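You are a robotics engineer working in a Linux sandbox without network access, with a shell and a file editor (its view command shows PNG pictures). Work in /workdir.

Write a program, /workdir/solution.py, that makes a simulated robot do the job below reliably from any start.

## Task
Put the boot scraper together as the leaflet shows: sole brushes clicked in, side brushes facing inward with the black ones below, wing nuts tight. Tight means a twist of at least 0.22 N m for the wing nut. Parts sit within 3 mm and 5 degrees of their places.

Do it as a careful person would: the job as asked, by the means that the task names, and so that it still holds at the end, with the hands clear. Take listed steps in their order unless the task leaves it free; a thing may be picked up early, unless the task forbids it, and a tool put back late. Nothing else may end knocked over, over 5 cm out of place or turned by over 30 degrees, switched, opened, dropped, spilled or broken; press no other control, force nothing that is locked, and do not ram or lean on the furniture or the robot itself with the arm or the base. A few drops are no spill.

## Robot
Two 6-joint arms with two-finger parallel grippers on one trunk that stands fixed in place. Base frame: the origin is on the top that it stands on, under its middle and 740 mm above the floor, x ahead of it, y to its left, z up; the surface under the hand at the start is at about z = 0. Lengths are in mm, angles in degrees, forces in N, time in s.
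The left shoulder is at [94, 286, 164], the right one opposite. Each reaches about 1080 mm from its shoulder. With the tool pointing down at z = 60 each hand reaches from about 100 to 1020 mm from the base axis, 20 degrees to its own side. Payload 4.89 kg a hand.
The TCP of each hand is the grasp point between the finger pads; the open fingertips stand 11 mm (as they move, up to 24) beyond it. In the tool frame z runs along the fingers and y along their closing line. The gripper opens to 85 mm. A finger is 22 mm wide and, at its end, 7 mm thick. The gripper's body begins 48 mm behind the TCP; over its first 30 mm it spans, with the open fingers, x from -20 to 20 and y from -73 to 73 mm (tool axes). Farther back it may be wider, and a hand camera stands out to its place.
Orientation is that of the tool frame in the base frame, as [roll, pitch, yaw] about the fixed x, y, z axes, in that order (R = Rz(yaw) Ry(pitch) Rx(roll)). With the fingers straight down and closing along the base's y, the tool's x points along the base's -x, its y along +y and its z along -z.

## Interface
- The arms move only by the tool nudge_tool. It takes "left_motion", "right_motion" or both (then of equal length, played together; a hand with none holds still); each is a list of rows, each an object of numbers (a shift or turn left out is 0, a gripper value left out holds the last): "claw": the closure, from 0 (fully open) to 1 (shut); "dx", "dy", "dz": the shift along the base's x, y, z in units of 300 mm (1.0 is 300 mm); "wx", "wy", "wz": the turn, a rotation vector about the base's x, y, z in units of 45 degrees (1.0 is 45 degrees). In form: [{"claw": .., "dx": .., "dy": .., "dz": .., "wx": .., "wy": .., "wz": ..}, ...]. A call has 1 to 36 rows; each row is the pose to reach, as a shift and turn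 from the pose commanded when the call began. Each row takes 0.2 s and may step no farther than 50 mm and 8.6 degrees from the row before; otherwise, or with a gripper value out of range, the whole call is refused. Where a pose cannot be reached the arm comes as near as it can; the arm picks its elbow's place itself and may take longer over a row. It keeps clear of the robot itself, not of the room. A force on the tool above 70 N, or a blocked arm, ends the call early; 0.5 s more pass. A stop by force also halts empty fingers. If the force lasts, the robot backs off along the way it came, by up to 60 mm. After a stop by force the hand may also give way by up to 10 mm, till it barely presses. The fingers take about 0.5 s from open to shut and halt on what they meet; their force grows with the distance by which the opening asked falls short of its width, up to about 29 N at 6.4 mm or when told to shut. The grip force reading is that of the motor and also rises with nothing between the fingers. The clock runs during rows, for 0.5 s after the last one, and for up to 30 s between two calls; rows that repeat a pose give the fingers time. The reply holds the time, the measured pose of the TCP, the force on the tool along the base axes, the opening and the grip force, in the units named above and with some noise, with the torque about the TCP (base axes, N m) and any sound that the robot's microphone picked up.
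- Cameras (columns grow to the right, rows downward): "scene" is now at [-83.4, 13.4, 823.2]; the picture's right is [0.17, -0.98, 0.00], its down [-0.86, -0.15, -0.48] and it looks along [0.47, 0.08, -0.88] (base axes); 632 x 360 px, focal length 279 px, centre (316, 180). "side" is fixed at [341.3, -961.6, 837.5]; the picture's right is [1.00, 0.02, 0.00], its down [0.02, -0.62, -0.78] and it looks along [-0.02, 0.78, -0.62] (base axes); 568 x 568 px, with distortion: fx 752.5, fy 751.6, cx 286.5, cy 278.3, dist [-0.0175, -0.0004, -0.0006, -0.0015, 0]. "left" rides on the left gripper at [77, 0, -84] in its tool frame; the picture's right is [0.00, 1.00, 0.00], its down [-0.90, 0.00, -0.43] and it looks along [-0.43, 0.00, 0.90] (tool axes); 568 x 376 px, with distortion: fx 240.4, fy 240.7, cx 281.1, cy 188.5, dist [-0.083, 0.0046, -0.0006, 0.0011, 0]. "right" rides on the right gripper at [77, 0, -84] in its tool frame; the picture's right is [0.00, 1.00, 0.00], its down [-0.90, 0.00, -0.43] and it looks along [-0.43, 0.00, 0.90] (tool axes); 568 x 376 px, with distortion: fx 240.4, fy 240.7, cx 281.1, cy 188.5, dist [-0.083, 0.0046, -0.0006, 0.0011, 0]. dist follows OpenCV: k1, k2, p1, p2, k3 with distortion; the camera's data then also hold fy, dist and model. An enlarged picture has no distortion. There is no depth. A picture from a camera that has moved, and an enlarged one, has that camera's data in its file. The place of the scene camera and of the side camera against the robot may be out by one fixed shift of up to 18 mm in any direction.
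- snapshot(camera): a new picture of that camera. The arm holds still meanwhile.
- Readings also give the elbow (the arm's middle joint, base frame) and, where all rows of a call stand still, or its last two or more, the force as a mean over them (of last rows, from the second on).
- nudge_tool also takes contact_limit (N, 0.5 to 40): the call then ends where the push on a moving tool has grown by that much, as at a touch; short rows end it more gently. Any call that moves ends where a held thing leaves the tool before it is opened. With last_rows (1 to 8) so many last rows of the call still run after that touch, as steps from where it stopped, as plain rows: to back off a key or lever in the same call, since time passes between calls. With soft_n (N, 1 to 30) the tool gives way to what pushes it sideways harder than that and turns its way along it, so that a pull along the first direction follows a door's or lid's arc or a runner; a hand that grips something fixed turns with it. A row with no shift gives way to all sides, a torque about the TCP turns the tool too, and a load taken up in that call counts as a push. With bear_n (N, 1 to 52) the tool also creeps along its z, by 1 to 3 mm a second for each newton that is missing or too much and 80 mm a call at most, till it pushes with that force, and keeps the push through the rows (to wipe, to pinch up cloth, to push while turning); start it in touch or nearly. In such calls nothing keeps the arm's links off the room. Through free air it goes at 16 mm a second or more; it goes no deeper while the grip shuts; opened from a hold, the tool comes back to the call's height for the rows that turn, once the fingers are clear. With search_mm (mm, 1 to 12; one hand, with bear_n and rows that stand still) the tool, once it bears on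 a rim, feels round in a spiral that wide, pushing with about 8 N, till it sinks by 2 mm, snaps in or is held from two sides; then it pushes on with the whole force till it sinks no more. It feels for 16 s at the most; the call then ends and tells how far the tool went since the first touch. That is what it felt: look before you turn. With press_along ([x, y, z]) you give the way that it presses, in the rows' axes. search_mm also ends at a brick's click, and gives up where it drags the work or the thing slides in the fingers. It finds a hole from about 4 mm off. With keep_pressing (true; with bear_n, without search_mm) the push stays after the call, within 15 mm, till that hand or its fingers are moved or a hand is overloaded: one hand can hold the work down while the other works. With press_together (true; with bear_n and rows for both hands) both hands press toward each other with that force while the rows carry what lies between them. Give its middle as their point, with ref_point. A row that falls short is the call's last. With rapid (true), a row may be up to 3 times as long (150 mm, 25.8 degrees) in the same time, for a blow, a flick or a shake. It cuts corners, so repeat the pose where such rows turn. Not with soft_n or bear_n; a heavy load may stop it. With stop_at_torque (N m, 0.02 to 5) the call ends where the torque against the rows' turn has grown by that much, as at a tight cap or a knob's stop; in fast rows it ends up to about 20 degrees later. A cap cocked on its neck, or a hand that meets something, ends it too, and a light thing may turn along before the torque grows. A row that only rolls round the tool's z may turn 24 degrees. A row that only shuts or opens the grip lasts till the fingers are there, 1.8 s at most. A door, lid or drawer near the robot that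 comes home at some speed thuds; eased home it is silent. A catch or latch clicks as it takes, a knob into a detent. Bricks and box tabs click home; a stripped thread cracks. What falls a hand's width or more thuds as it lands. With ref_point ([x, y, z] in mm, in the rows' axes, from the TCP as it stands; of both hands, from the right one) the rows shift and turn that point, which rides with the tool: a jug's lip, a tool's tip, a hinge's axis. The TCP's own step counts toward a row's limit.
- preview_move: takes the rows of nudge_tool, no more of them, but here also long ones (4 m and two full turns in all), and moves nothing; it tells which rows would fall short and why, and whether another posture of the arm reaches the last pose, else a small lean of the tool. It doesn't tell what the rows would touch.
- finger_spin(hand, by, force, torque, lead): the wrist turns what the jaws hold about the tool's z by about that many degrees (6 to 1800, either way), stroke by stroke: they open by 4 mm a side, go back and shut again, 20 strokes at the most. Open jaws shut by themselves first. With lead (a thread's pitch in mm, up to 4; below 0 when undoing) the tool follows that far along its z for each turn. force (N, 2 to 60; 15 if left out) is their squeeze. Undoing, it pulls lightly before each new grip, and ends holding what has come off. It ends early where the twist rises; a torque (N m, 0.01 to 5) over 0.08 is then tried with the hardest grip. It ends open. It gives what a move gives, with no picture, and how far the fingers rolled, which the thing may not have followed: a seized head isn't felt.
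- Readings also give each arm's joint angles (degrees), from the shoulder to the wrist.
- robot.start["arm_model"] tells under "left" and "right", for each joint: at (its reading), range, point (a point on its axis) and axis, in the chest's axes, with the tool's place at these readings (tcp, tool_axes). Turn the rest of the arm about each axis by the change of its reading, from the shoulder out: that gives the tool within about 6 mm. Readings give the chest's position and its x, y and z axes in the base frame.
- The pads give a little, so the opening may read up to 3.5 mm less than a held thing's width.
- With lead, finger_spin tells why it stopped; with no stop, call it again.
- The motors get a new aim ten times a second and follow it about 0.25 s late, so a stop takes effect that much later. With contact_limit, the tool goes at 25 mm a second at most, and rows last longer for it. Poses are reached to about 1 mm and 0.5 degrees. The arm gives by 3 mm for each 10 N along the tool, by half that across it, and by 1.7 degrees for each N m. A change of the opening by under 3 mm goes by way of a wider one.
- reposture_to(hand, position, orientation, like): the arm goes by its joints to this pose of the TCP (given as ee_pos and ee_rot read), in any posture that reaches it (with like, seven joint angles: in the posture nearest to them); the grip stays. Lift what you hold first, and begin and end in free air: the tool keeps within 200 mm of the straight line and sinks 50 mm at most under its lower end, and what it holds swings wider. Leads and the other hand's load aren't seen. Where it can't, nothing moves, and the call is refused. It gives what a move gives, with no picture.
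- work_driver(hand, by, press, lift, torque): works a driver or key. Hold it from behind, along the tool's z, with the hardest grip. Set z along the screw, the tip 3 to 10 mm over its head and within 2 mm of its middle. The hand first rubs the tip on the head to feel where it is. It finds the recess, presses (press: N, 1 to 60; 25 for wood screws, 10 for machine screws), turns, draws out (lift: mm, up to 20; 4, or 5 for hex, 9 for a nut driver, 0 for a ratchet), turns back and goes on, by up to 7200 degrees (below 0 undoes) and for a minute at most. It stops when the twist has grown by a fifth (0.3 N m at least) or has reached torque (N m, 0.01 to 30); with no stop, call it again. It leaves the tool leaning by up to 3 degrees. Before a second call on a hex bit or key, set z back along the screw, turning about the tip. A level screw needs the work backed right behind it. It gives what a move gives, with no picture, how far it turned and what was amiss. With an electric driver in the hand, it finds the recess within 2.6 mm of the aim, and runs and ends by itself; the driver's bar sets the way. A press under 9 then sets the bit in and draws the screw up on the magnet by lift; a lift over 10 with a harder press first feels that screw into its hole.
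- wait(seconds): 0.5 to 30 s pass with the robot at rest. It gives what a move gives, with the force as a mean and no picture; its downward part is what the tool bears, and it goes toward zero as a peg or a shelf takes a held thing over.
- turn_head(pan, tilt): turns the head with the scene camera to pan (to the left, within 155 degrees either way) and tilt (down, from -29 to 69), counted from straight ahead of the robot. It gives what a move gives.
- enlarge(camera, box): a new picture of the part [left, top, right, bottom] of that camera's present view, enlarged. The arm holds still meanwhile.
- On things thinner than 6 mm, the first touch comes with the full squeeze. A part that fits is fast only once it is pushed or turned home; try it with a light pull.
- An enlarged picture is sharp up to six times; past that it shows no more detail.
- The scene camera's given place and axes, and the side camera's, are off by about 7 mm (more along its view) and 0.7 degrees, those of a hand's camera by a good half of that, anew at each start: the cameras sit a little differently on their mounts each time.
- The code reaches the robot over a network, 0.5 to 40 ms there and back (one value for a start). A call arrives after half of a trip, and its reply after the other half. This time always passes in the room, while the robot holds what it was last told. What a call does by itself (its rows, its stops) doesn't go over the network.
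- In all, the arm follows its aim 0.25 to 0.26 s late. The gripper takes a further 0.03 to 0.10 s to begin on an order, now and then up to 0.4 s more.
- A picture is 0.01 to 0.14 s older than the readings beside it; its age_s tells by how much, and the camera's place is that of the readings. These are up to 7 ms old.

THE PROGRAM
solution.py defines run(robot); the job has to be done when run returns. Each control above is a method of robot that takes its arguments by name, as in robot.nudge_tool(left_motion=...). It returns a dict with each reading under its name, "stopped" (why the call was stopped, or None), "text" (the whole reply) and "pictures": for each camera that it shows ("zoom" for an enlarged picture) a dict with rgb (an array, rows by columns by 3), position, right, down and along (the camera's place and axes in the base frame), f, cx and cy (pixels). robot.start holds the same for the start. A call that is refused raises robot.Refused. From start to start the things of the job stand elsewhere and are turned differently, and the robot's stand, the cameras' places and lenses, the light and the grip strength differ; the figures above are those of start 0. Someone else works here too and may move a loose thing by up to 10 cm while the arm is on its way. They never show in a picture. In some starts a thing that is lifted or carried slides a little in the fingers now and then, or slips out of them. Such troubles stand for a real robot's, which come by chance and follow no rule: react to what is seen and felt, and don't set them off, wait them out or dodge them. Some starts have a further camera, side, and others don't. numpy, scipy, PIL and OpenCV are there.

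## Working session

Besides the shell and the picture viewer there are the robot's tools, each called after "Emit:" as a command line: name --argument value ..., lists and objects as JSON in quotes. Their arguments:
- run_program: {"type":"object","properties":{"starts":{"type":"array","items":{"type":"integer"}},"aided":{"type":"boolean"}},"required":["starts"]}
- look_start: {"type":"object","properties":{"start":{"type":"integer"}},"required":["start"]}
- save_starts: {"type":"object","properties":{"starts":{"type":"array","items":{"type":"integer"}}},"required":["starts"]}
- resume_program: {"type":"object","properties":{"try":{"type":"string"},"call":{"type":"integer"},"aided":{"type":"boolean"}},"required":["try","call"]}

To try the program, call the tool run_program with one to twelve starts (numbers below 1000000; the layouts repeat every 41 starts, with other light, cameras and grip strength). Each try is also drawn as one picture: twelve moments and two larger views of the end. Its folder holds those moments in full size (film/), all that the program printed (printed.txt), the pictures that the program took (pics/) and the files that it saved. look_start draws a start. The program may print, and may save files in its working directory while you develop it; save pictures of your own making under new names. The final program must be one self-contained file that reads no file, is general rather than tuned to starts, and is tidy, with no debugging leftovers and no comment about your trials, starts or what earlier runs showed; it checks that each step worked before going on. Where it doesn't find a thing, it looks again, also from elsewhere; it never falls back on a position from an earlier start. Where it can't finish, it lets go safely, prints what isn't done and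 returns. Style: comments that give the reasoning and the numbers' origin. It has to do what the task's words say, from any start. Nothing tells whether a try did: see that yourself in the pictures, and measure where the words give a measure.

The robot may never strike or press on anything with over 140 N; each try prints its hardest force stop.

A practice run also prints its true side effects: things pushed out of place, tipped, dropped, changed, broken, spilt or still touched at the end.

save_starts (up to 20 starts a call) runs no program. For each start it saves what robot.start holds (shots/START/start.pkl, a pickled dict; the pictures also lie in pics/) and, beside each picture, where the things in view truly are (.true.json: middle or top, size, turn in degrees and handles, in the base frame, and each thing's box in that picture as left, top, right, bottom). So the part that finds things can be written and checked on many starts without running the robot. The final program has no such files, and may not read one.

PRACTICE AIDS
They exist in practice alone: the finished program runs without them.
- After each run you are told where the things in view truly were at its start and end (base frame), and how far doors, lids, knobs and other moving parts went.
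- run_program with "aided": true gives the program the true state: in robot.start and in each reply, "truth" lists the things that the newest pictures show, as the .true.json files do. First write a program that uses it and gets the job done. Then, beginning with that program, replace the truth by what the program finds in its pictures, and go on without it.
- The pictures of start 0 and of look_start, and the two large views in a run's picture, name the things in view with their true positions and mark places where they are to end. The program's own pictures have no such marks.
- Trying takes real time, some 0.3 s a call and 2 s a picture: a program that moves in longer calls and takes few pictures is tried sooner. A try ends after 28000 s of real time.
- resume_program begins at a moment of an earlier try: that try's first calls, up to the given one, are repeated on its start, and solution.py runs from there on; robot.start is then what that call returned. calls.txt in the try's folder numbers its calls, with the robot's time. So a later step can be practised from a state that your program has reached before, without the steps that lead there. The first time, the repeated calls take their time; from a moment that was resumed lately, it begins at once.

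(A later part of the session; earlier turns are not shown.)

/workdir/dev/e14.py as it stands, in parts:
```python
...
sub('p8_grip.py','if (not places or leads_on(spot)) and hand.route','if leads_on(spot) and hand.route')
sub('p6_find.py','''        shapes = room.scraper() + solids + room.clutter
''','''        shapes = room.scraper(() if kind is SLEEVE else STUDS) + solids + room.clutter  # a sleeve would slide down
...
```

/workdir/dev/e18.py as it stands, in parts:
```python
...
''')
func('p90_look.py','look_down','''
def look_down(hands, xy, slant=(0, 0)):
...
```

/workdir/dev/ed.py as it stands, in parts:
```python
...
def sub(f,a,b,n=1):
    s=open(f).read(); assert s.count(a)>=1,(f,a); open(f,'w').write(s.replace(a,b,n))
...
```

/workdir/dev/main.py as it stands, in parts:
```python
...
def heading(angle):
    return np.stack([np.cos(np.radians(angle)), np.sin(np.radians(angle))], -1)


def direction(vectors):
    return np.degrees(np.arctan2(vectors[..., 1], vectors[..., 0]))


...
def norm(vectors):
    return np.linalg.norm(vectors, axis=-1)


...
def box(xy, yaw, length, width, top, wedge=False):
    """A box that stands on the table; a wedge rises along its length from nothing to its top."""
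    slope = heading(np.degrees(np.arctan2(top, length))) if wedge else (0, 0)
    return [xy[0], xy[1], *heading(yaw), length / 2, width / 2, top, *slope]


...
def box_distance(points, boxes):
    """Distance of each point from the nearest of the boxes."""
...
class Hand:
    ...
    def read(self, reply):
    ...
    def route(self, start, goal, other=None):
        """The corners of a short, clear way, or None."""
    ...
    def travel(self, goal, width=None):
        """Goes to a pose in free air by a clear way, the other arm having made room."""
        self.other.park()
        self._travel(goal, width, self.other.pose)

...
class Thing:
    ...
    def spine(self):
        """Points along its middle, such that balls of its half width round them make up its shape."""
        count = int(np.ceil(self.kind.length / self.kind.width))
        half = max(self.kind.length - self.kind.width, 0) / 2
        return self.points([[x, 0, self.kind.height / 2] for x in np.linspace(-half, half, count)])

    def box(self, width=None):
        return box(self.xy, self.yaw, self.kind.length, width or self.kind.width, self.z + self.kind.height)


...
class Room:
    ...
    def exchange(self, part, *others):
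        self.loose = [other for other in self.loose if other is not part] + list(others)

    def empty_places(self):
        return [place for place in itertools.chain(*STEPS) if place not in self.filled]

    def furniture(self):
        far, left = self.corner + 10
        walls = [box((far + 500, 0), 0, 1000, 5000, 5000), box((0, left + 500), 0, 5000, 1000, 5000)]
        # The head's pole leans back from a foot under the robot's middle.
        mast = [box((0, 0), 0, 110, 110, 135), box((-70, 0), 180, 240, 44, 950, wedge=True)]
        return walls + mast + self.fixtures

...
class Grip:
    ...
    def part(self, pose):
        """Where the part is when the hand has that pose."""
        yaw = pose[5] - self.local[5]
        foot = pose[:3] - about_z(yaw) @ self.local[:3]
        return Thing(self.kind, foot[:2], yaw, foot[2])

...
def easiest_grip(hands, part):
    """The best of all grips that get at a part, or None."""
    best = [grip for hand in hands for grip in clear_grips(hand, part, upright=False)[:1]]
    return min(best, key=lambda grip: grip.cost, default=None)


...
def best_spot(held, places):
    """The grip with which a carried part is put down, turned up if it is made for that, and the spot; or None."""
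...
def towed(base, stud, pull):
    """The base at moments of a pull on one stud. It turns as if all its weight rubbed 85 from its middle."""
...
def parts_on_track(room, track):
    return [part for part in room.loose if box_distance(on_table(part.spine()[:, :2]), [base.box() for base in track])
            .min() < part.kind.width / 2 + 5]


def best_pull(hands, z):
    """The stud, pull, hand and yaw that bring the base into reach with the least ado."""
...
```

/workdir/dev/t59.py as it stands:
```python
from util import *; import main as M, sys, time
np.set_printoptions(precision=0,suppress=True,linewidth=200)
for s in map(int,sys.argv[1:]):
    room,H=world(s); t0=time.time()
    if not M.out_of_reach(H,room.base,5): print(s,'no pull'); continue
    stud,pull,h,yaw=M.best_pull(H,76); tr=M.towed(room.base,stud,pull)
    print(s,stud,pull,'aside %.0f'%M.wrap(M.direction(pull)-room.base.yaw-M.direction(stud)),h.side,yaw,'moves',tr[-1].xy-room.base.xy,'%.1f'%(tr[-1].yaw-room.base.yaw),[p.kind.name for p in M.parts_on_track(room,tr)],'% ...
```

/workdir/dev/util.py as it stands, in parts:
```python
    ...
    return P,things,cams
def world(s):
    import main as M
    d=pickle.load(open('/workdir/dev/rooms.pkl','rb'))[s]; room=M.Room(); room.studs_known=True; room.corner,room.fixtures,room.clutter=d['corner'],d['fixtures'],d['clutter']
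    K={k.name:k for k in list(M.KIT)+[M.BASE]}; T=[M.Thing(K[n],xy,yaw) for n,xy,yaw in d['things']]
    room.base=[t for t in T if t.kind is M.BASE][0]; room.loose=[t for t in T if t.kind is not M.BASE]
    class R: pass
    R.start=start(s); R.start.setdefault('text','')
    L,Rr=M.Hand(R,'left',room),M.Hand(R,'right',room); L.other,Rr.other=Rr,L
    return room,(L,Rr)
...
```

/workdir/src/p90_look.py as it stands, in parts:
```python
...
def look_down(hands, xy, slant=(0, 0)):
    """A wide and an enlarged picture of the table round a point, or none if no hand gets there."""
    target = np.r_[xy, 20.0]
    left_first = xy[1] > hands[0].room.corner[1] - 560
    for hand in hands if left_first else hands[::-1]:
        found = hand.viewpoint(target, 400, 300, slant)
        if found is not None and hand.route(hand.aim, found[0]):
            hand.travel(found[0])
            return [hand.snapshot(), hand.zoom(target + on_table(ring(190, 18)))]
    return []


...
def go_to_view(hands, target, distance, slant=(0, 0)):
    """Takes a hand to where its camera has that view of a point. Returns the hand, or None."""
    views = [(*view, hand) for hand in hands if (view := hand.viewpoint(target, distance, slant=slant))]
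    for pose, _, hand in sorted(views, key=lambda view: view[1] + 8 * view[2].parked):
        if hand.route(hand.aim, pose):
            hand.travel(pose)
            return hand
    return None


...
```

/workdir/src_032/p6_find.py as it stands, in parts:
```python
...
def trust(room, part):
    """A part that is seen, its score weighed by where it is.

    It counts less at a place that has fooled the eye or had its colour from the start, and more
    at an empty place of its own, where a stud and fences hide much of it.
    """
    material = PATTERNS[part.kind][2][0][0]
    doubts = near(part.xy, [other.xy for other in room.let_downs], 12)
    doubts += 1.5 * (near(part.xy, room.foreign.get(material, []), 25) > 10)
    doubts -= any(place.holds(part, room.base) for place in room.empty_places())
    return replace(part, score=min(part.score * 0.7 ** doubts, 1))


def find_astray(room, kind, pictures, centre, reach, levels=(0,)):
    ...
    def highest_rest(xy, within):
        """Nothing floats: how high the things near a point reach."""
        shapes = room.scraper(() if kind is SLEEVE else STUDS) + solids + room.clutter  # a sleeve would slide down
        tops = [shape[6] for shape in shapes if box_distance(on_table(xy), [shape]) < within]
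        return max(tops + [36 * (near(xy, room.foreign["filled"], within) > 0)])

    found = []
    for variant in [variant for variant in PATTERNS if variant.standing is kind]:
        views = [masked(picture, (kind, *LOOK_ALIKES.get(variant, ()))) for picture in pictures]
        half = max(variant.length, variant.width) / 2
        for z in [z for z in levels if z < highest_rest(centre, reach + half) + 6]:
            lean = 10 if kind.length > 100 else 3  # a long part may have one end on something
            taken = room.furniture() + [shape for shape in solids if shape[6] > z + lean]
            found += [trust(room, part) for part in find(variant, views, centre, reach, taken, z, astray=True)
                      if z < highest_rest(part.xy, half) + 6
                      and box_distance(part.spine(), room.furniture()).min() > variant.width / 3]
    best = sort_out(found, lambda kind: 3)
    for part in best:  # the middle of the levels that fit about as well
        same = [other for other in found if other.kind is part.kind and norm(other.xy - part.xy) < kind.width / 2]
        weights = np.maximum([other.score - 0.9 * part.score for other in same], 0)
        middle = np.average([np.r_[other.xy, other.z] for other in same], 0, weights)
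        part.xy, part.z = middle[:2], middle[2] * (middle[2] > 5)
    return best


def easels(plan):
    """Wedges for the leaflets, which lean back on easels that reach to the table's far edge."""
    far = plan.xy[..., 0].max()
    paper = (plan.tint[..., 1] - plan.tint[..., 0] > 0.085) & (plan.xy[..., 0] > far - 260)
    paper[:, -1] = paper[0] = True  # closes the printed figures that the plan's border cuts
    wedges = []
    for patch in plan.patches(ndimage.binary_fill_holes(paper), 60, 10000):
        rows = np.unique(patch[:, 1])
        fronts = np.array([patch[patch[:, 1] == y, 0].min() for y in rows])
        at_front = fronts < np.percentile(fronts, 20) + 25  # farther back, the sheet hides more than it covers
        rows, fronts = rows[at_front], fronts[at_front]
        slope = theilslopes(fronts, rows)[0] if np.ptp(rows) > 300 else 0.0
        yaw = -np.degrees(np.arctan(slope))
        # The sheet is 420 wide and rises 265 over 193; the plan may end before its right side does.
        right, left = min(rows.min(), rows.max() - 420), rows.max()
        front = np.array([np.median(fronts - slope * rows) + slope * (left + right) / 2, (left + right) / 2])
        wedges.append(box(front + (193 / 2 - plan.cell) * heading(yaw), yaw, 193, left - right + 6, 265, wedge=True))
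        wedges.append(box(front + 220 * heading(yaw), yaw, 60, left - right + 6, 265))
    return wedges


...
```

View /workdir/v/a.png

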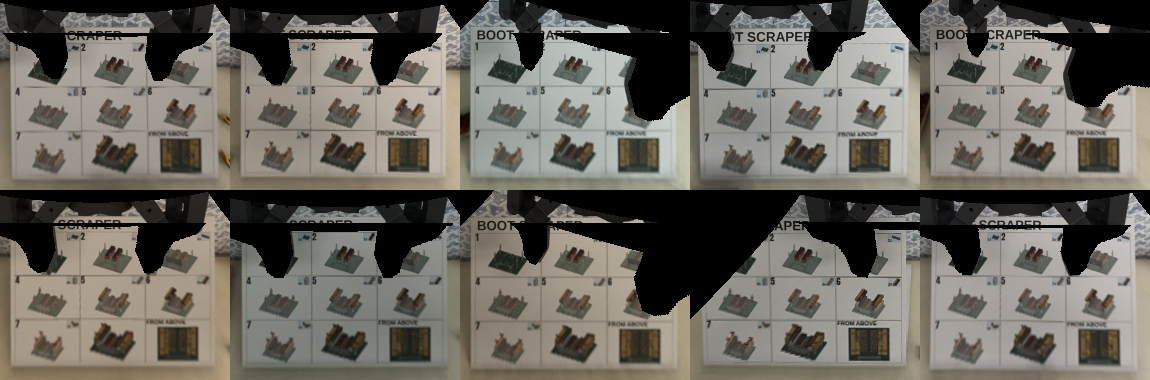

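```bash
cd /workdir; cat > dev/e19.py <<'E'
from ed import *
sub('p6_find.py','rises 265 over 193;','rises 265 over 153;')
sub('p6_find.py','''        wedges.append(box(front + (193 / 2 - plan.cell) * heading(yaw), yaw, 193, left - right + 6, 265, wedge=True))
        wedges.append(box(front + 220 * heading(yaw), yaw, 60, left - right + 6, 265))
''','''        wedges.append(box(front + (153 / 2 - plan.cell) * heading(yaw), yaw, 153, left - right + 6, 265, wedge=True))
        wedges.append(box(front + 200 * heading(yaw), yaw, 100, left - right + 6, 265))
''')
sub('p6_find.py','''                      if z < highest_rest(part.xy, half) + 6
                      and box_distance(part.spine(), room.furniture()).min() > variant.width / 3]
''','''                      if z < highest_rest(part.xy, half) + 6  # one end may lie under an easel, whose sides are open
                      and np.median(box_distance(part.spine(), room.furniture())) > variant.width / 3]
''')
sub('p6_find.py','''    It counts less at a place that has fooled the eye or had its colour from the start, and more
    at an empty place of its own, where a stud and fences hide much of it.
''','''    It counts less at a place that has fooled the eye, had its colour from the start or lies far off
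    the kit's half of the table, and more at an empty place of its own, where much of it is hidden.
''')
sub('p6_find.py','''    doubts -= any(''','''    doubts += int(part.xy[1] < room.corner[1] - 1020)
    doubts -= any(''')
sub('p90_look.py','''            hand.travel(found[0])
''','''            hand.travel(found[0], 85)  # shut fingers would stand in the middle of the view
''')
sub('p90_look.py','''        if hand.route(hand.aim, pose):
            hand.travel(pose)
''','''        if hand.route(hand.aim, pose):
            hand.travel(pose, 85)
''')
E
cd dev; python3 e19.py; ./build.sh tail_log.py; python3 lint.py | tail -2
python3 - <<'E'
s=open('util.py').read()
s=s.replace("def world(s):","""def refit(F):
    import main as M
    out=[]
    for b in F[::2]:
        if abs(b[4]-96.5)>.1: return F
        h=np.array(b[2:4]); yaw=M.direction(h); front=np.array(b[:2])-93.5*h
        out+=[M.box(front+73.5*h,yaw,153,2*b[5],265,wedge=True),M.box(front+200*h,yaw,100,2*b[5],265)]
    return out
def world(s):""").replace("d['corner'],d['fixtures'],d['clutter']","d['corner'],refit(d['fixtures']),d['clutter']")
open('util.py','w').write(s)
E
cat t11.py; python3 t59.py $(seq 0 29) | grep -v "no pull"
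```

```text
undefined []
lines 2345 long []
from util import *
import main as M,time,sys
np.set_printoptions(precision=0,suppress=True,linewidth=170)
for s in map(int,sys.argv[1:]) if sys.argv[1:] else range(30):
    room,H=world(s); t0=time.time(); out=[]
    if M.out_of_reach(H,room.base,5):
        for d in (20,32,45,70,100,120):
            ok=[st for st in M.STUDS if not M.out_of_reach(H,M.replace(room.base,xy=room.base.points([*(d*st/M.norm(st)),0])[:2]),8)]
            if ok: break
        out.append('DRAG %d %s'%(d,ok)); st=ok[0]; room.base=M.replace(room.base,xy=room.base.points([*(d*st/M.norm(st)),0])[:2])
        out.append('way:%s'%[p.kind.name for p in room.loose if M.box_distance(p.spine()*[1,1,0],room.scraper()).min()<p.kind.width/2+6])
        room.loose=[p for p in room.loose if M.box_distance(p.spine()*[1,1,0],room.scraper()).min()>=p.kind.width/2+6]
    for step in M.STEPS:
        k=step[0].kind
        for n in range(12):
            parts=[p for p in room.loose if p.kind is k]; places=[p for p in step if p not in room.filled]
            if not parts or not places: break
            w=M.best_fitting(H,parts,places)
            if w:
                if w[0].cost>30: out.append('(%s %.0f)'%(k.name,w[0].cost))
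                room.filled.append(w[2]); room.loose=[p for p in room.loose if p is not w[1]]; continue
            G=sorted([(g,p) for p in parts for h in H for g in M.clear_grips(h,p,False)[:1]],key=lambda a:a[0].cost)
            if not G: out.append('[%s %s NO GRIP]'%(k.name,[p.xy for p in parts])); break
            g,p=G[0]; room.loose=[q for q in room.loose if q is not p]
            w=M.best_spot(M.replace(g,local=g.level),places); spot=w and w[1]
            out.append('[%s %s %s%.0f %s->%s]'%(k.name.split()[0],p.xy,g.hand.side[0],g.cost,g.local[3:],spot and spot.xy))
            if spot: room.loose.append(spot)
    print(s,'%.0fs'%(time.time()-t0),' '.join(out),flush=True)
1 [95. 65.] [ 22. -39.] aside 0 left 30 moves [ 22. -39.] 0.0 ['yellow side brush'] 2.8s
3 [-95.  65.] [17. 27.] aside 0 left 330 moves [17. 27.] 0.0 ['black side brush'] 4.1s
7 [ 95. -35.] [ 26. -18.] aside 0 left 240 moves [ 26. -18.] 0.0 [] 8.5s
12 [95. 65.] [ 11. -17.] aside 0 left 30 moves [ 11. -17.] 0.0 [] 2.5s
14 [ 95. -35.] [ 30. -12.] aside 0 left 75 moves [ 30. -12.] 0.0 [] 9.0s
18 [-95.  65.] [29. 34.] aside 0 left 135 moves [29. 34.] 0.0 [] 1.9s
20 [95. 65.] [ 36. -48.] aside 0 right 210 moves [ 36. -48.] 0.0 ['black side brush'] 4.0s
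24 [ 95. -35.] [ 43. -13.] aside 0 left 75 moves [ 43. -13.] -0.0 [] 9.5s
25 [ 95. -35.] [ 92. -38.] aside -0 left 75 moves [ 92. -38.] 0.0 ['yellow side brush', 'scraper bar'] 1.5s
26 [-95. -35.] [95. 74.] aside 30 left 135 moves [101.  48.] 15.4 ['scraper bar'] 1.9s
27 [95. 65.] [ 69. -41.] aside 30 left 240 moves [ 51. -53.] 10.9 ['yellow side brush', 'sleeve', 'scraper bar'] 2.5s
```

```bash
cd /workdir/dev; python3 - <<'E'
s=open('t11.py').read()
a=s.index("        for d in (20"); b=s.index("    for step in M.STEPS")
s=s[:a]+'''        stud,pull,h,yaw=M.best_pull(H,76); tr=M.towed(room.base,stud,pull); out.append('DRAG %.0f'%M.norm(pull))
        swept=[b.box() for b in tr]; room.clutter+=swept
        for p in M.parts_on_track(room,tr):
            g=M.easiest_grip(H,p); room.exchange(p); w=g and M.best_spot(M.replace(g,local=g.level),[q for q in room.empty_places() if q.kind is p.kind])
            out.append('{%s %s %s}'%(p.kind.name.split()[0],g and '%s%.0f'%(g.hand.side[0],g.cost),w and w[1].xy))
            if w: room.loose.append(w[1])
        room.clutter=[c for c in room.clutter if c not in swept]; room.base=tr[-1]
'''+s[b:]
open('t11.py','w').write(s)
E
(python3 t11.py $(seq 0 14) > /tmp/a.txt 2>&1 &  python3 t11.py $(seq 15 29) > /tmp/b.txt 2>&1; wait); cat /tmp/a.txt /tmp/b.txt | sed -E 's/ +/ /g'
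```

```text
0 14s (sleeve 59) [yellow [521. 453.] l12 [ -0. -12. 180.]->[270. -71.]] [wing [441. 511.] l24 [ -0. -24. 0.]->[270. 304.]]
1 21s DRAG 45 {yellow l52 [545. 631.]} [sole [144. 613.] l12 [ -0. -12. 0.]->[545. -19.]] [sleeve [346. 667.] l0 [0. 0. 0.]->[470. 231.]]
2 44s [sole [248. 438.] r15 [0. 0. 0.]->[145. 81.]] [sleeve [615. 374.] l12 [ -0. -12. 0.]->[470. 81.]] [sleeve [ 581. -172.] l15 [ 6. -10. 210.]->[470. 81.]] [sleeve [611. 451.] l24 [ 17. -17. 45.]->[470. 81.]] (black side brush 56) (yellow side brush 38) (wing nut 35) [wing [341. 487.] r24 [ 0. 24. 180.]->[295. 256.]]
3 30s DRAG 32 {black l31 [195. 56.]} (sole brush 47) [scraper [463. 461.] l0 [0. 0. 0.]->[495. 306.]] (sleeve 33) [wing [634. 100.] l17 [ 0. 12. 180.]->[320. 581.]] [wing [123. 612.] l51 [-9. 35. 15.]->[320. 206.]]
4 29s [sole [412. 683.] l34 [15. 0. 0.]->[195. 6.]] [sleeve [202. 569.] l12 [ -0. -12. 0.]->[470. 281.]] [sleeve [612. 530.] l24 [-17. -17. 315.]->[470. 281.]] (wing nut 42) [wing [560. 27.] l30 [ -0. -24. 0.]->[320. 456.]]
5 25s (sole brush 44) [sole [208. 559.] l24 [ -0. -24. 0.]->[195. 156.]] [sleeve [221. 694.] l19 [ -0. -12. 0.]->[195. 206.]] [black [349. 454.] l58 [15. 0. 0.]->[195. 181.]] (yellow side brush 36) (wing nut 40) [wing [570. 658.] l12 [ -0. -12. 0.]->[320. 106.]]
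6 17s [sole [ 238. -279.] r16 [8. 0. 0.]->[470. 6.]] [sole [390. 433.] r24 [ 0. 24. 0.]->[470. 6.]]
7 64s DRAG 32 (sole brush 43) [sole [ 249. -290.] r47 [15. 0. 0.]->[420. -69.]] [sleeve [ 667. -200.] r12 [-12. 0. 270.]->[445. 31.]] (wing nut 40) [wing [584. 397.] l28 [ -3. -12. 165.]->[245. -94.]] [wing [395. 489.] r31 [ -0. -24. 0.]->[245. -94.]] [wing [ 538. -177.] l48 [ 3. -12. 15.]->[245. -94.]]
8 30s [sole [ 220. -283.] l24 [ -0. -24. 0.]->[445. 281.]] [sole [407. 505.] l103 [30. 0. 0.]->[445. 281.]] [sleeve [451. 423.] r12 [-10. 6. 240.]->[470. 181.]] (wing nut 48) [wing [538. 457.] r66 [ 18. -31. 30.]->[320. -69.]]
9 27s [sole [549. 467.] l24 [ 0. 24. 180.]->[470. 404.]] [sole [ 298. -235.] l55 [0. 0. 0.]->[470. 404.]] (yellow side brush 53) [yellow [280. 457.] l12 [ -0. -12. 0.]->[220. -71.]] [wing [396. 492.] l19 [ -0. -12. 0.]->[420. 129.]]
10 22s [sole [320. 465.] r43 [-8. 12. 0.]->[145. 77.]] [sleeve [626. 339.] r71 [ -0. -48. 180.]->[470. 102.]] [wing [462. -52.] l34 [ -0. -24. 0.]->[320. -98.]]
11 24s [sole [265. 503.] l30 [-15. 0. 180.]->[ 470. -196.]] (sleeve 48) [sleeve [571. 384.] l52 [-10. -6. 300.]->[420. 129.]] [black [222. 313.] r37 [ -0. -12. 0.]->[ 270. -171.]] [wing [507. 514.] l24 [ -0. -24. 0.]->[345. 304.]]
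12 32s DRAG 20 [sleeve [607. 527.] l25 [ 21. -12. 60.]->[470. 256.]] (black side brush 52) [yellow [276. 101.] l59 [15. 0. 0.]->[320. 456.]] [wing [253. 696.] l35 [ 0. 12. 180.]->[320. 81.]] [wing [615. 8.] l49 [ -6. 10. 210.]->[320. 81.]]
13 20s (sole brush 43) [sleeve [484. 458.] l24 [ 6. -23. 15.]->[445. 77.]] (yellow side brush 48) (wing nut 37) [wing [377. 487.] r66 [-18. -31. 150.]->[445. -23.]]
14 26s DRAG 32 [sole [265. 467.] r18 [ -0. -12. 180.]->[ 195. -194.]] (wing nut 47) [wing [452. 176.] l24 [ 0. 12. 0.]->[295. 231.]]
15 15s (sole brush 47) (black side brush 51) [yellow [282. -37.] l40 [15. 0. 0.]->[270. -67.]] (wing nut 34) [wing [484. 488.] l12 [ -0. -12. 0.]->[420. 58.]]
16 18s [sole [251. 553.] l16 [ -8. 0. 180.]->[ 195. -144.]] [sleeve [367. 604.] l24 [ 17. -17. 45.]->[445. 306.]] [yellow [298. 431.] l12 [ 0. 12. 0.]->[295. 356.]] [wing [ 615. -108.] l27 [ 3. -12. 15.]->[345. 331.]]
17 44s [sole [611. 413.] l28 [ 0. 12. 0.]->[ 395. -219.]] (scraper bar 47) [sleeve [275. 449.] r12 [ -0. -12. 0.]->[470. 81.]] [sleeve [ 559. -171.] l12 [ 3. -12. 15.]->[470. 81.]] [wing [370. 465.] r19 [ -0. -12. 0.]->[345. -94.]] [wing [ 221. -320.] l65 [ 8. 8. 135.]->[270. -94.]]
18 14s DRAG 45 (scraper bar 47) [black [209. 599.] l12 [ -0. -12. 0.]->[295. 631.]] [wing [325. 800.] l24 [ -0. -24. 0.]->[345. 606.]]
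19 23s [sole [ 216. -276.] l24 [ -0. -24. 0.]->[145. 6.]] [sole [475. 438.] r36 [ 0. 36. 0.]->[145. 6.]] [sleeve [235. 445.] r12 [ -0. -12. 0.]->[445. 81.]] (yellow side brush 34) (wing nut 41)
20 27s DRAG 60 {black l0 [320. 806.]} [scraper [478. 475.] l0 [0. 0. 0.]->[445. 281.]] [yellow [208. 270.] l30 [-15. 0. 0.]->[295. 631.]] [wing [545. 241.] l19 [ -0. -12. 0.]->[345. 256.]]
21 20s [sole [515. 549.] l24 [ -0. -24. 0.]->[170. -44.]] [sleeve [548. 433.] l12 [-12. 3. 75.]->[445. 181.]] [yellow [292. 462.] l12 [ -0. -12. 0.]->[270. 381.]]
22 35s [sole [590. 386.] l27 [ -0. -12. 180.]->[145. 56.]] [sleeve [219. 445.] r12 [ 10. 6. 120.]->[470. 56.]] [black [239. 273.] r12 [ 0. 12. 180.]->[270. 306.]] [yellow [363. 452.] l30 [15. 0. 0.]->[295. 256.]] [yellow [375. -98.] l65 [15. 0. 0.]->[ 320. -144.]] (wing nut 38) [wing [483. 404.] l12 [ -0. -12. 0.]->[470. 81.]]
23 14s [sleeve [199. 522.] l24 [ 0. 24. 0.]->[170. 177.]] (black side brush 41) (wing nut 55)
24 39s DRAG 45 (sole brush 35) (scraper bar 34) [sleeve [546. 382.] l12 [ 6. -10. 30.]->[420. -69.]] [black [324. 254.] l15 [ -0. 0. 180.]->[ 395. -144.]] [yellow [279. -52.] l61 [8. 0. 0.]->[295. -94.]] [wing [ 606. -212.] l46 [ 6. -23. 15.]->[295. -69.]]
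25 23s DRAG 100 {yellow r66 [620. 131.]} {scraper l34 [495. 631.]} (sleeve 49) (wing nut 49) [wing [421. 889.] l19 [ -0. -12. 0.]->[345. 281.]]
26 56s DRAG 120 {scraper l34 [370. 856.]} (sole brush 30) [sole [267. 980.] l30 [15. 0. 0.]->[420. 456.]] (black side brush 32) [black [353. 762.] l39 [8. 0. 0.]->[370. 806.]] [yellow [241. 393.] r0 [ -0. 0. 180.]->[320. 406.]] [wing [560. 292.] l24 [ -0. -24. 0.]->[370. 781.]] [wing [455. 198.] l52 [ 0. 0. 90.]->[370. 781.]] [wing [581. 811.] l53 [ 6. 23. 165.]->[370. 781.]]
27 73s DRAG 80 {yellow l43 [320. 706.]} {sleeve l84 [470. 456.]} {scraper l32 [170. 206.]} [sole [352. 13.] l55 [0. 0. 0.]->[195. 681.]] [scraper [170. 206.] l12 [ -0. -12. 180.]->[445. 156.]] [sleeve [470. 456.] l0 [ 0. 0. 45.]->[445. 156.]] [black [243. 556.] l12 [ -0. -12. 0.]->[320. 531.]]
28 23s (sole brush 40) [sole [382. 421.] r12 [ -0. -12. 0.]->[170. 131.]] (scraper bar 34) [sleeve [308. 489.] l24 [ 23. 6. 105.]->[470. 31.]] [yellow [325. -98.] l42 [15. 0. 0.]->[ 245. -119.]] [wing [197. 493.] r24 [ -0. -24. 0.]->[320. 256.]]
29 28s [sleeve [604. 344.] l12 [ 0. 0. 60.]->[420. 81.]] [wing [416. 425.] r31 [ -0. -24. 0.]->[270. 256.]] [wing [549. 479.] l59 [ -0. -36. 0.]->[445. 81.]]
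```

Emit:
run_program --starts '[230,231,232,225,229,247,249,253,260,227]' --aided true

```text
start 230: the program ran to its end; ended at 1390 s after 830 calls; force stops 0; side effects: none; picture: runs/033_start230/film.png
truly, at the start (base frame, mm): scraper base middle [286.0, 471.0, 50.0], turned -2.0 degrees; scraper bar middle [460.0, 400.0, 21.0], turned 75.0 degrees; stiff side brush middle [286.0, 635.0, 13.0], turned -103.0 degrees; soft side brush middle [395.0, 745.0, 13.0], turned -90.0 degrees; stiff side brush middle [296.0, 223.0, 13.0], turned 92.0 degrees; soft side brush middle [211.0, 307.0, 13.0], turned 96.0 degrees; spacer sleeve middle [259.0, 812.0, 14.0], turned 161.0 degrees; spacer sleeve middle [399.0, 654.0, 14.0], turned 71.0 degrees; spacer sleeve middle [401.0, 45.0, 14.0], turned -166.0 degrees; spacer sleeve middle [429.0, 98.0, 14.0], turned -39.0 degrees; sole brush middle [144.0, 817.0, 18.0], turned -10.0 degrees; sole brush middle [194.0, 122.0, 18.0], turned -90.0 degrees; wing nut middle [421.0, 889.0, 10.0], turned -68.0 degrees; wing nut middle [524.0, 772.0, 10.0], turned 68.0 degrees; wing nut middle [435.0, 254.0, 10.0], turned -151.0 degrees; wing nut middle [541.0, 184.0, 10.0], turned 52.0 degrees
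truly, at the end (base frame, mm): scraper base middle [379.0, 434.0, 50.0], turned -1.0 degrees; scraper bar middle [378.0, 352.0, 34.0], turned 179.0 degrees; stiff side brush middle [460.0, 446.0, 54.0], turned 179.0 degrees; soft side brush middle [296.0, 449.0, 80.0], turned -1.0 degrees; stiff side brush middle [297.0, 449.0, 54.0], turned -1.0 degrees; soft side brush middle [461.0, 446.0, 80.0], turned 179.0 degrees; spacer sleeve middle [474.0, 496.0, 27.0], turned 159.0 degrees; spacer sleeve middle [473.0, 396.0, 27.0], turned 65.0 degrees; spacer sleeve middle [285.0, 500.0, 27.0], turned -177.0 degrees; spacer sleeve middle [283.0, 399.0, 27.0], turned -36.0 degrees; sole brush middle [348.0, 454.0, 31.0], turned -1.0 degrees; sole brush middle [410.0, 453.0, 31.0], turned -1.0 degrees; wing nut middle [283.0, 399.0, 103.0], turned 3.0 degrees; wing nut middle [473.0, 396.0, 103.0], turned -83.0 degrees; wing nut middle [475.0, 496.0, 103.0], turned 47.0 degrees; wing nut middle [285.0, 499.0, 103.0], turned -105.0 degrees
The boot scraper is put together.

start 231: the program ran to its end; ended at 1821 s after 1045 calls; force stops 0; side effects: none; picture: runs/033_start231/film.png
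truly, at the start (base frame, mm): scraper base middle [265.0, 573.0, 50.0], turned 168.0 degrees; scraper bar middle [473.0, 636.0, 21.0], turned -93.0 degrees; stiff side brush middle [354.0, 760.0, 13.0], turned -89.0 degrees; soft side brush middle [178.0, 857.0, 13.0], turned -78.0 degrees; stiff side brush middle [314.0, 314.0, 13.0], turned 91.0 degrees; soft side brush middle [239.0, 394.0, 13.0], turned 89.0 degrees; spacer sleeve middle [637.0, 903.0, 14.0], turned -166.0 degrees; spacer sleeve middle [476.0, 945.0, 14.0], turned -96.0 degrees; spacer sleeve middle [375.0, 392.0, 14.0], turned 141.0 degrees; spacer sleeve middle [468.0, 376.0, 14.0], turned -80.0 degrees; sole brush middle [267.0, 981.0, 18.0], turned 108.0 degrees; sole brush middle [267.0, 226.0, 18.0], turned 101.0 degrees; wing nut middle [542.0, 916.0, 10.0], turned -62.0 degrees; wing nut middle [582.0, 812.0, 10.0], turned 154.0 degrees; wing nut middle [560.0, 295.0, 10.0], turned 146.0 degrees; wing nut middle [456.0, 200.0, 10.0], turned 166.0 degrees
truly, at the end (base frame, mm): scraper base middle [357.0, 614.0, 50.0], turned 179.0 degrees; scraper bar middle [358.0, 695.0, 34.0], turned 179.0 degrees; stiff side brush middle [275.0, 601.0, 54.0], turned -1.0 degrees; soft side brush middle [274.0, 601.0, 80.0], turned -1.0 degrees; stiff side brush middle [439.0, 597.0, 54.0], turned 179.0 degrees; soft side brush middle [438.0, 598.0, 80.0], turned 179.0 degrees; spacer sleeve middle [263.0, 652.0, 27.0], turned -155.0 degrees; spacer sleeve middle [261.0, 552.0, 27.0], turned -110.0 degrees; spacer sleeve middle [450.0, 548.0, 27.0], turned 141.0 degrees; spacer sleeve middle [453.0, 647.0, 27.0], turned -73.0 degrees; sole brush middle [325.0, 594.0, 31.0], turned 179.0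 degrees; sole brush middle [387.0, 593.0, 31.0], turned 179.0 degrees; wing nut middle [453.0, 647.0, 103.0], turned 92.0 degrees; wing nut middle [260.0, 552.0, 103.0], turned 68.0 degrees; wing nut middle [450.0, 547.0, 103.0], turned -57.0 degrees; wing nut middle [263.0, 652.0, 103.0], turned -124.0 degrees
The boot scraper is put together.

start 232: the program ran to its end; ended at 1706 s after 1005 calls; force stops 1, the hardest at 70 N; side effects: none; picture: runs/033_start232/film.png
truly, at the start (base frame, mm): scraper base middle [278.0, 383.0, 50.0], turned -95.0 degrees; scraper bar middle [451.0, 356.0, 21.0], turned -65.0 degrees; stiff side brush middle [244.0, 560.0, 13.0], turned -91.0 degrees; soft side brush middle [634.0, 738.0, 13.0], turned 122.0 degrees; stiff side brush middle [318.0, 97.0, 13.0], turned 87.0 degrees; soft side brush middle [268.0, 186.0, 13.0], turned -97.0 degrees; spacer sleeve middle [440.0, 575.0, 14.0], turned 146.0 degrees; spacer sleeve middle [391.0, 590.0, 14.0], turned 133.0 degrees; spacer sleeve middle [476.0, 267.0, 14.0], turned -71.0 degrees; spacer sleeve middle [420.0, 229.0, 14.0], turned 30.0 degrees; sole brush middle [176.0, 688.0, 18.0], turned -127.0 degrees; sole brush middle [352.0, 14.0, 18.0], turned -88.0 degrees; wing nut middle [464.0, 532.0, 10.0], turned 3.0 degrees; wing nut middle [445.0, 677.0, 10.0], turned -9.0 degrees; wing nut middle [450.0, 96.0, 10.0], turned -165.0 degrees; wing nut middle [558.0, 89.0, 10.0], turned -124.0 degrees
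truly, at the end (base frame, mm): scraper base middle [341.0, 318.0, 50.0], turned -81.0 degrees; scraper bar middle [261.0, 306.0, 34.0], turned -81.0 degrees; stiff side brush middle [344.0, 401.0, 54.0], turned -81.0 degrees; soft side brush middle [367.0, 239.0, 80.0], turned 99.0 degrees; stiff side brush middle [367.0, 239.0, 54.0], turned 99.0 degrees; soft side brush middle [343.0, 402.0, 80.0], turned -81.0 degrees; spacer sleeve middle [320.0, 218.0, 27.0], turned 136.0 degrees; spacer sleeve middle [391.0, 422.0, 27.0], turned 126.0 degrees; spacer sleeve middle [292.0, 407.0, 27.0], turned -72.0 degrees; spacer sleeve middle [419.0, 235.0, 27.0], turned 16.0 degrees; sole brush middle [356.0, 352.0, 31.0], turned -81.0 degrees; sole brush middle [366.0, 291.0, 31.0], turned 99.0 degrees; wing nut middle [419.0, 234.0, 103.0], turned -150.0 degrees; wing nut middle [390.0, 422.0, 103.0], turned -162.0 degrees; wing nut middle [320.0, 219.0, 103.0], turned 1.0 degrees; wing nut middle [291.0, 407.0, 103.0], turned 70.0 degrees
The boot scraper is put together.

start 225: the program ran to its end; ended at 1473 s after 878 calls; force stops 0; side effects: none; picture: runs/033_start225/film.png
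truly, at the start (base frame, mm): scraper base middle [287.0, 484.0, 50.0], turned -88.0 degrees; scraper bar middle [478.0, 476.0, 21.0], turned -90.0 degrees; stiff side brush middle [297.0, 658.0, 13.0], turned -87.0 degrees; soft side brush middle [139.0, 806.0, 13.0], turned -147.0 degrees; stiff side brush middle [421.0, 247.0, 13.0], turned -165.0 degrees; soft side brush middle [209.0, 270.0, 13.0], turned -87.0 degrees; spacer sleeve middle [442.0, 559.0, 14.0], turned -112.0 degrees; spacer sleeve middle [245.0, 779.0, 14.0], turned 35.0 degrees; spacer sleeve middle [350.0, 221.0, 14.0], turned 93.0 degrees; spacer sleeve middle [495.0, 166.0, 14.0], turned -115.0 degrees; sole brush middle [422.0, 735.0, 18.0], turned 6.0 degrees; sole brush middle [219.0, 134.0, 18.0], turned 86.0 degrees; wing nut middle [439.0, 613.0, 10.0], turned 98.0 degrees; wing nut middle [415.0, 841.0, 10.0], turned -87.0 degrees; wing nut middle [605.0, 182.0, 10.0], turned 85.0 degrees; wing nut middle [544.0, 239.0, 10.0], turned 47.0 degrees
truly, at the end (base frame, mm): scraper base middle [321.0, 438.0, 50.0], turned -89.0 degrees; scraper bar middle [239.0, 436.0, 34.0], turned 91.0 degrees; stiff side brush middle [333.0, 520.0, 54.0], turned -89.0 degrees; soft side brush middle [334.0, 520.0, 80.0], turned -89.0 degrees; stiff side brush middle [336.0, 357.0, 54.0], turned 91.0 degrees; soft side brush middle [336.0, 356.0, 80.0], turned 91.0 degrees; spacer sleeve middle [283.0, 532.0, 27.0], turned -113.0 degrees; spacer sleeve middle [383.0, 534.0, 27.0], turned 29.0 degrees; spacer sleeve middle [387.0, 344.0, 27.0], turned 110.0 degrees; spacer sleeve middle [287.0, 343.0, 27.0], turned -110.0 degrees; sole brush middle [341.0, 407.0, 31.0], turned 91.0 degrees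; sole brush middle [340.0, 469.0, 31.0], turned 91.0 degrees; wing nut middle [387.0, 344.0, 103.0], turned -58.0 degrees; wing nut middle [382.0, 534.0, 103.0], turned 61.0 degrees; wing nut middle [282.0, 532.0, 103.0], turned -121.0 degrees; wing nut middle [287.0, 342.0, 103.0], turned -167.0 degrees
The boot scraper is put together.

start 229: the program ran to its end; ended at 1637 s after 930 calls; force stops 0; side effects: none; picture: runs/033_start229/film.png
truly, at the start (base frame, mm): scraper base middle [251.0, 100.0, 50.0], turned 4.0 degrees; scraper bar middle [445.0, 3.0, 21.0], turned -81.0 degrees; stiff side brush middle [325.0, 258.0, 13.0], turned -90.0 degrees; soft side brush middle [240.0, 339.0, 13.0], turned -99.0 degrees; stiff side brush middle [352.0, -178.0, 13.0], turned 90.0 degrees; soft side brush middle [278.0, -52.0, 13.0], turned 91.0 degrees; spacer sleeve middle [546.0, 383.0, 14.0], turned 84.0 degrees; spacer sleeve middle [463.0, 172.0, 14.0], turned -142.0 degrees; spacer sleeve middle [536.0, -276.0, 14.0], turned 50.0 degrees; spacer sleeve middle [472.0, -180.0, 14.0], turned -48.0 degrees; sole brush middle [560.0, 329.0, 18.0], turned -80.0 degrees; sole brush middle [352.0, -256.0, 18.0], turned -89.0 degrees; wing nut middle [228.0, 418.0, 10.0], turned 130.0 degrees; wing nut middle [381.0, 362.0, 10.0], turned -157.0 degrees; wing nut middle [454.0, -260.0, 10.0], turned -26.0 degrees; wing nut middle [605.0, -211.0, 10.0], turned 38.0 degrees
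truly, at the end (base frame, mm): scraper base middle [293.0, 87.0, 50.0], turned 4.0 degrees; scraper bar middle [298.0, 6.0, 34.0], turned 4.0 degrees; stiff side brush middle [374.0, 107.0, 54.0], turned -176.0 degrees; soft side brush middle [374.0, 107.0, 80.0], turned -176.0 degrees; stiff side brush middle [211.0, 96.0, 54.0], turned 3.0 degrees; soft side brush middle [210.0, 95.0, 80.0], turned 3.0 degrees; spacer sleeve middle [194.0, 145.0, 27.0], turned 89.0 degrees; spacer sleeve middle [383.0, 157.0, 27.0], turned -131.0 degrees; spacer sleeve middle [390.0, 57.0, 27.0], turned 57.0 degrees; spacer sleeve middle [201.0, 44.0, 27.0], turned -47.0 degrees; sole brush middle [261.0, 105.0, 31.0], turned 4.0 degrees; sole brush middle [323.0, 109.0, 31.0], turned -176.0 degrees; wing nut middle [390.0, 58.0, 103.0], turned -66.0 degrees; wing nut middle [201.0, 45.0, 103.0], turned 22.0 degrees; wing nut middle [383.0, 157.0, 103.0], turned 122.0 degrees; wing nut middle [194.0, 144.0, 103.0], turned 158.0 degrees
The boot scraper is put together.

start 247: the program ran to its end; ended at 1361 s after 802 calls; force stops 0; side effects: none; picture: runs/033_start247/film.png
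truly, at the start (base frame, mm): scraper base middle [279.0, 276.0, 50.0], turned -95.0 degrees; scraper bar middle [475.0, 301.0, 21.0], turned -64.0 degrees; stiff side brush middle [328.0, 457.0, 13.0], turned -85.0 degrees; soft side brush middle [327.0, 545.0, 13.0], turned -83.0 degrees; stiff side brush middle [265.0, 24.0, 13.0], turned 89.0 degrees; soft side brush middle [316.0, 104.0, 13.0], turned 90.0 degrees; spacer sleeve middle [497.0, 422.0, 14.0], turned -148.0 degrees; spacer sleeve middle [346.0, 667.0, 14.0], turned 152.0 degrees; spacer sleeve middle [517.0, -100.0, 14.0], turned -175.0 degrees; spacer sleeve middle [460.0, 70.0, 14.0], turned -38.0 degrees; sole brush middle [144.0, 613.0, 18.0], turned -33.0 degrees; sole brush middle [302.0, -57.0, 18.0], turned -86.0 degrees; wing nut middle [474.0, 471.0, 10.0], turned -33.0 degrees; wing nut middle [498.0, 552.0, 10.0], turned 26.0 degrees; wing nut middle [405.0, 6.0, 10.0], turned -101.0 degrees; wing nut middle [419.0, -54.0, 10.0], turned 145.0 degrees
truly, at the end (base frame, mm): scraper base middle [299.0, 236.0, 50.0], turned -95.0 degrees; scraper bar middle [218.0, 242.0, 34.0], turned -94.0 degrees; stiff side brush middle [320.0, 316.0, 54.0], turned -94.0 degrees; soft side brush middle [319.0, 317.0, 80.0], turned -94.0 degrees; stiff side brush middle [307.0, 154.0, 54.0], turned 86.0 degrees; soft side brush middle [306.0, 153.0, 80.0], turned 86.0 degrees; spacer sleeve middle [271.0, 332.0, 27.0], turned -150.0 degrees; spacer sleeve middle [355.0, 137.0, 27.0], turned 143.0 degrees; spacer sleeve middle [371.0, 324.0, 27.0], turned -174.0 degrees; spacer sleeve middle [255.0, 144.0, 27.0], turned -37.0 degrees; sole brush middle [317.0, 203.0, 31.0], turned -95.0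 degrees; sole brush middle [321.0, 265.0, 31.0], turned -95.0 degrees; wing nut middle [370.0, 325.0, 103.0], turned 127.0 degrees; wing nut middle [256.0, 144.0, 103.0], turned -152.0 degrees; wing nut middle [355.0, 136.0, 103.0], turned 60.0 degrees; wing nut middle [271.0, 333.0, 103.0], turned -70.0 degrees
The boot scraper is put together.

start 249: the program ran to its end; ended at 1505 s after 897 calls; force stops 0; side effects: none; picture: runs/033_start249/film.png
truly, at the start (base frame, mm): scraper base middle [309.0, 378.0, 50.0], turned -88.0 degrees; scraper bar middle [463.0, 461.0, 21.0], turned -72.0 degrees; stiff side brush middle [275.0, 558.0, 13.0], turned -92.0 degrees; soft side brush middle [364.0, 650.0, 13.0], turned -101.0 degrees; stiff side brush middle [383.0, 103.0, 13.0], turned -91.0 degrees; soft side brush middle [228.0, 185.0, 13.0], turned 85.0 degrees; spacer sleeve middle [255.0, 781.0, 14.0], turned 41.0 degrees; spacer sleeve middle [232.0, 717.0, 14.0], turned 131.0 degrees; spacer sleeve middle [361.0, 163.0, 14.0], turned 44.0 degrees; spacer sleeve middle [506.0, 94.0, 14.0], turned -9.0 degrees; sole brush middle [423.0, 776.0, 18.0], turned -68.0 degrees; sole brush middle [347.0, 29.0, 18.0], turned -101.0 degrees; wing nut middle [494.0, 581.0, 10.0], turned -108.0 degrees; wing nut middle [123.0, 612.0, 10.0], turned -24.0 degrees; wing nut middle [400.0, 214.0, 10.0], turned 106.0 degrees; wing nut middle [634.0, 100.0, 10.0], turned -83.0 degrees
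truly, at the end (base frame, mm): scraper base middle [328.0, 385.0, 50.0], turned -96.0 degrees; scraper bar middle [248.0, 394.0, 34.0], turned -97.0 degrees; stiff side brush middle [333.0, 303.0, 54.0], turned 84.0 degrees; soft side brush middle [352.0, 465.0, 80.0], turned -96.0 degrees; stiff side brush middle [352.0, 465.0, 54.0], turned -96.0 degrees; soft side brush middle [332.0, 302.0, 80.0], turned 83.0 degrees; spacer sleeve middle [303.0, 483.0, 27.0], turned 30.0 degrees; spacer sleeve middle [403.0, 473.0, 27.0], turned 121.0 degrees; spacer sleeve middle [382.0, 284.0, 27.0], turned 44.0 degrees; spacer sleeve middle [282.0, 295.0, 27.0], turned -11.0 degrees; sole brush middle [345.0, 352.0, 31.0], turned 83.0 degrees; sole brush middle [352.0, 414.0, 31.0], turned -97.0 degrees; wing nut middle [382.0, 284.0, 103.0], turned 60.0 degrees; wing nut middle [303.0, 484.0, 103.0], turned 52.0 degrees; wing nut middle [402.0, 473.0, 103.0], turned -100.0 degrees; wing nut middle [282.0, 295.0, 103.0], turned 13.0 degrees
The boot scraper is put together.

start 253: the program ran to its end; ended at 1579 s after 888 calls; force stops 0; side effects: none; picture: runs/033_start253/film.png
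truly, at the start (base frame, mm): scraper base middle [242.0, 85.0, 50.0], turned -15.0 degrees; scraper bar middle [452.0, 87.0, 21.0], turned 74.0 degrees; stiff side brush middle [300.0, 262.0, 13.0], turned -93.0 degrees; soft side brush middle [302.0, 344.0, 13.0], turned -95.0 degrees; stiff side brush middle [326.0, -195.0, 13.0], turned 93.0 degrees; soft side brush middle [282.0, -115.0, 13.0], turned 91.0 degrees; spacer sleeve middle [414.0, 276.0, 14.0], turned -134.0 degrees; spacer sleeve middle [493.0, 305.0, 14.0], turned 57.0 degrees; spacer sleeve middle [498.0, -38.0, 14.0], turned -19.0 degrees; spacer sleeve middle [667.0, -200.0, 14.0], turned 138.0 degrees; sole brush middle [312.0, 411.0, 18.0], turned -90.0 degrees; sole brush middle [249.0, -290.0, 18.0], turned -91.0 degrees; wing nut middle [395.0, 489.0, 10.0], turned 104.0 degrees; wing nut middle [584.0, 397.0, 10.0], turned 147.0 degrees; wing nut middle [538.0, -177.0, 10.0], turned -22.0 degrees; wing nut middle [484.0, -281.0, 10.0], turned -41.0 degrees
truly, at the end (base frame, mm): scraper base middle [269.0, 66.0, 50.0], turned -15.0 degrees; scraper bar middle [247.0, -12.0, 34.0], turned -15.0 degrees; stiff side brush middle [194.0, 101.0, 54.0], turned -16.0 degrees; soft side brush middle [193.0, 102.0, 80.0], turned -16.0 degrees; stiff side brush middle [352.0, 59.0, 54.0], turned 165.0 degrees; soft side brush middle [352.0, 59.0, 80.0], turned 165.0 degrees; spacer sleeve middle [351.0, 8.0, 27.0], turned -133.0 degrees; spacer sleeve middle [168.0, 56.0, 27.0], turned 51.0 degrees; spacer sleeve middle [377.0, 104.0, 27.0], turned -22.0 degrees; spacer sleeve middle [194.0, 153.0, 27.0], turned 140.0 degrees; sole brush middle [304.0, 78.0, 31.0], turned -15.0 degrees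; sole brush middle [244.0, 94.0, 31.0], turned 165.0 degrees; wing nut middle [351.0, 7.0, 103.0], turned 158.0 degrees; wing nut middle [377.0, 104.0, 103.0], turned 168.0 degrees; wing nut middle [193.0, 153.0, 103.0], turned -30.0 degrees; wing nut middle [168.0, 56.0, 103.0], turned 125.0 degrees
The boot scraper is put together.

start 260: the program ran to its end; ended at 1256 s after 767 calls; force stops 0; side effects: none; picture: runs/033_start260/film.png
truly, at the start (base frame, mm): scraper base middle [250.0, 89.0, 50.0], turned -1.0 degrees; scraper bar middle [464.0, 301.0, 21.0], turned 108.0 degrees; stiff side brush middle [338.0, 245.0, 13.0], turned -85.0 degrees; soft side brush middle [274.0, 351.0, 13.0], turned -91.0 degrees; stiff side brush middle [325.0, -181.0, 13.0], turned 90.0 degrees; soft side brush middle [282.0, -83.0, 13.0], turned 77.0 degrees; spacer sleeve middle [394.0, -81.0, 14.0], turned 87.0 degrees; spacer sleeve middle [590.0, 348.0, 14.0], turned -26.0 degrees; spacer sleeve middle [474.0, -189.0, 14.0], turned -126.0 degrees; spacer sleeve middle [293.0, -299.0, 14.0], turned -30.0 degrees; sole brush middle [265.0, 467.0, 18.0], turned 116.0 degrees; sole brush middle [568.0, -253.0, 18.0], turned -79.0 degrees; wing nut middle [452.0, 176.0, 10.0], turned -54.0 degrees; wing nut middle [468.0, 42.0, 10.0], turned 164.0 degrees; wing nut middle [470.0, -123.0, 10.0], turned 105.0 degrees; wing nut middle [432.0, -283.0, 10.0], turned -130.0 degrees
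truly, at the end (base frame, mm): scraper base middle [277.0, 78.0, 50.0], turned 0.0 degrees; scraper bar middle [277.0, -4.0, 34.0], turned 180.0 degrees; stiff side brush middle [195.0, 93.0, 54.0], turned 0.0 degrees; soft side brush middle [359.0, 91.0, 80.0], turned 180.0 degrees; stiff side brush middle [359.0, 92.0, 54.0], turned 180.0 degrees; soft side brush middle [194.0, 93.0, 80.0], turned -1.0 degrees; spacer sleeve middle [371.0, 42.0, 27.0], turned 85.0 degrees; spacer sleeve middle [372.0, 141.0, 27.0], turned -22.0 degrees; spacer sleeve middle [181.0, 43.0, 27.0], turned -131.0 degrees; spacer sleeve middle [183.0, 143.0, 27.0], turned -37.0 degrees; sole brush middle [246.0, 98.0, 31.0], turned 0.0 degrees; sole brush middle [308.0, 98.0, 31.0], turned 0.0 degrees; wing nut middle [372.0, 141.0, 103.0], turned 95.0 degrees; wing nut middle [371.0, 41.0, 103.0], turned 72.0 degrees; wing nut middle [181.0, 43.0, 103.0], turned -103.0 degrees; wing nut middle [182.0, 143.0, 103.0], turned 13.0 degrees
The boot scraper is put together.

start 227: the program ran to its end; ended at 1709 s after 967 calls; force stops 0; side effects: none; picture: runs/033_start227/film.png
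truly, at the start (base frame, mm): scraper base middle [311.0, 68.0, 50.0], turned -89.0 degrees; scraper bar middle [450.0, 46.0, 21.0], turned -93.0 degrees; stiff side brush middle [241.0, 272.0, 13.0], turned 94.0 degrees; soft side brush middle [364.0, 452.0, 13.0], turned 67.0 degrees; stiff side brush middle [220.0, -208.0, 13.0], turned 116.0 degrees; soft side brush middle [377.0, -98.0, 13.0], turned 90.0 degrees; spacer sleeve middle [378.0, 272.0, 14.0], turned -173.0 degrees; spacer sleeve middle [220.0, 445.0, 14.0], turned 176.0 degrees; spacer sleeve middle [495.0, 0.0, 14.0], turned 28.0 degrees; spacer sleeve middle [453.0, 163.0, 14.0], turned 20.0 degrees; sole brush middle [591.0, 387.0, 18.0], turned -165.0 degrees; sole brush middle [406.0, -226.0, 18.0], turned 82.0 degrees; wing nut middle [407.0, 312.0, 10.0], turned 164.0 degrees; wing nut middle [483.0, 402.0, 10.0], turned -104.0 degrees; wing nut middle [495.0, -133.0, 10.0], turned -24.0 degrees; wing nut middle [406.0, -317.0, 10.0], turned -30.0 degrees
truly, at the end (base frame, mm): scraper base middle [310.0, 69.0, 50.0], turned -88.0 degrees; scraper bar middle [229.0, 67.0, 34.0], turned -88.0 degrees; stiff side brush middle [322.0, 151.0, 54.0], turned -88.0 degrees; soft side brush middle [327.0, -13.0, 80.0], turned 92.0 degrees; stiff side brush middle [326.0, -13.0, 54.0], turned 92.0 degrees; soft side brush middle [323.0, 151.0, 80.0], turned -88.0 degrees; spacer sleeve middle [272.0, 162.0, 27.0], turned -171.0 degrees; spacer sleeve middle [377.0, -25.0, 27.0], turned 175.0 degrees; spacer sleeve middle [277.0, -28.0, 27.0], turned 114.0 degrees; spacer sleeve middle [372.0, 165.0, 27.0], turned 7.0 degrees; sole brush middle [331.0, 38.0, 31.0], turned 92.0 degrees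; sole brush middle [329.0, 100.0, 31.0], turned 91.0 degrees; wing nut middle [277.0, -27.0, 103.0], turned -26.0 degrees; wing nut middle [272.0, 163.0, 103.0], turned -30.0 degrees; wing nut middle [377.0, -25.0, 103.0], turned 141.0 degrees; wing nut middle [372.0, 165.0, 103.0], turned 111.0 degrees
The boot scraper is put together.
```

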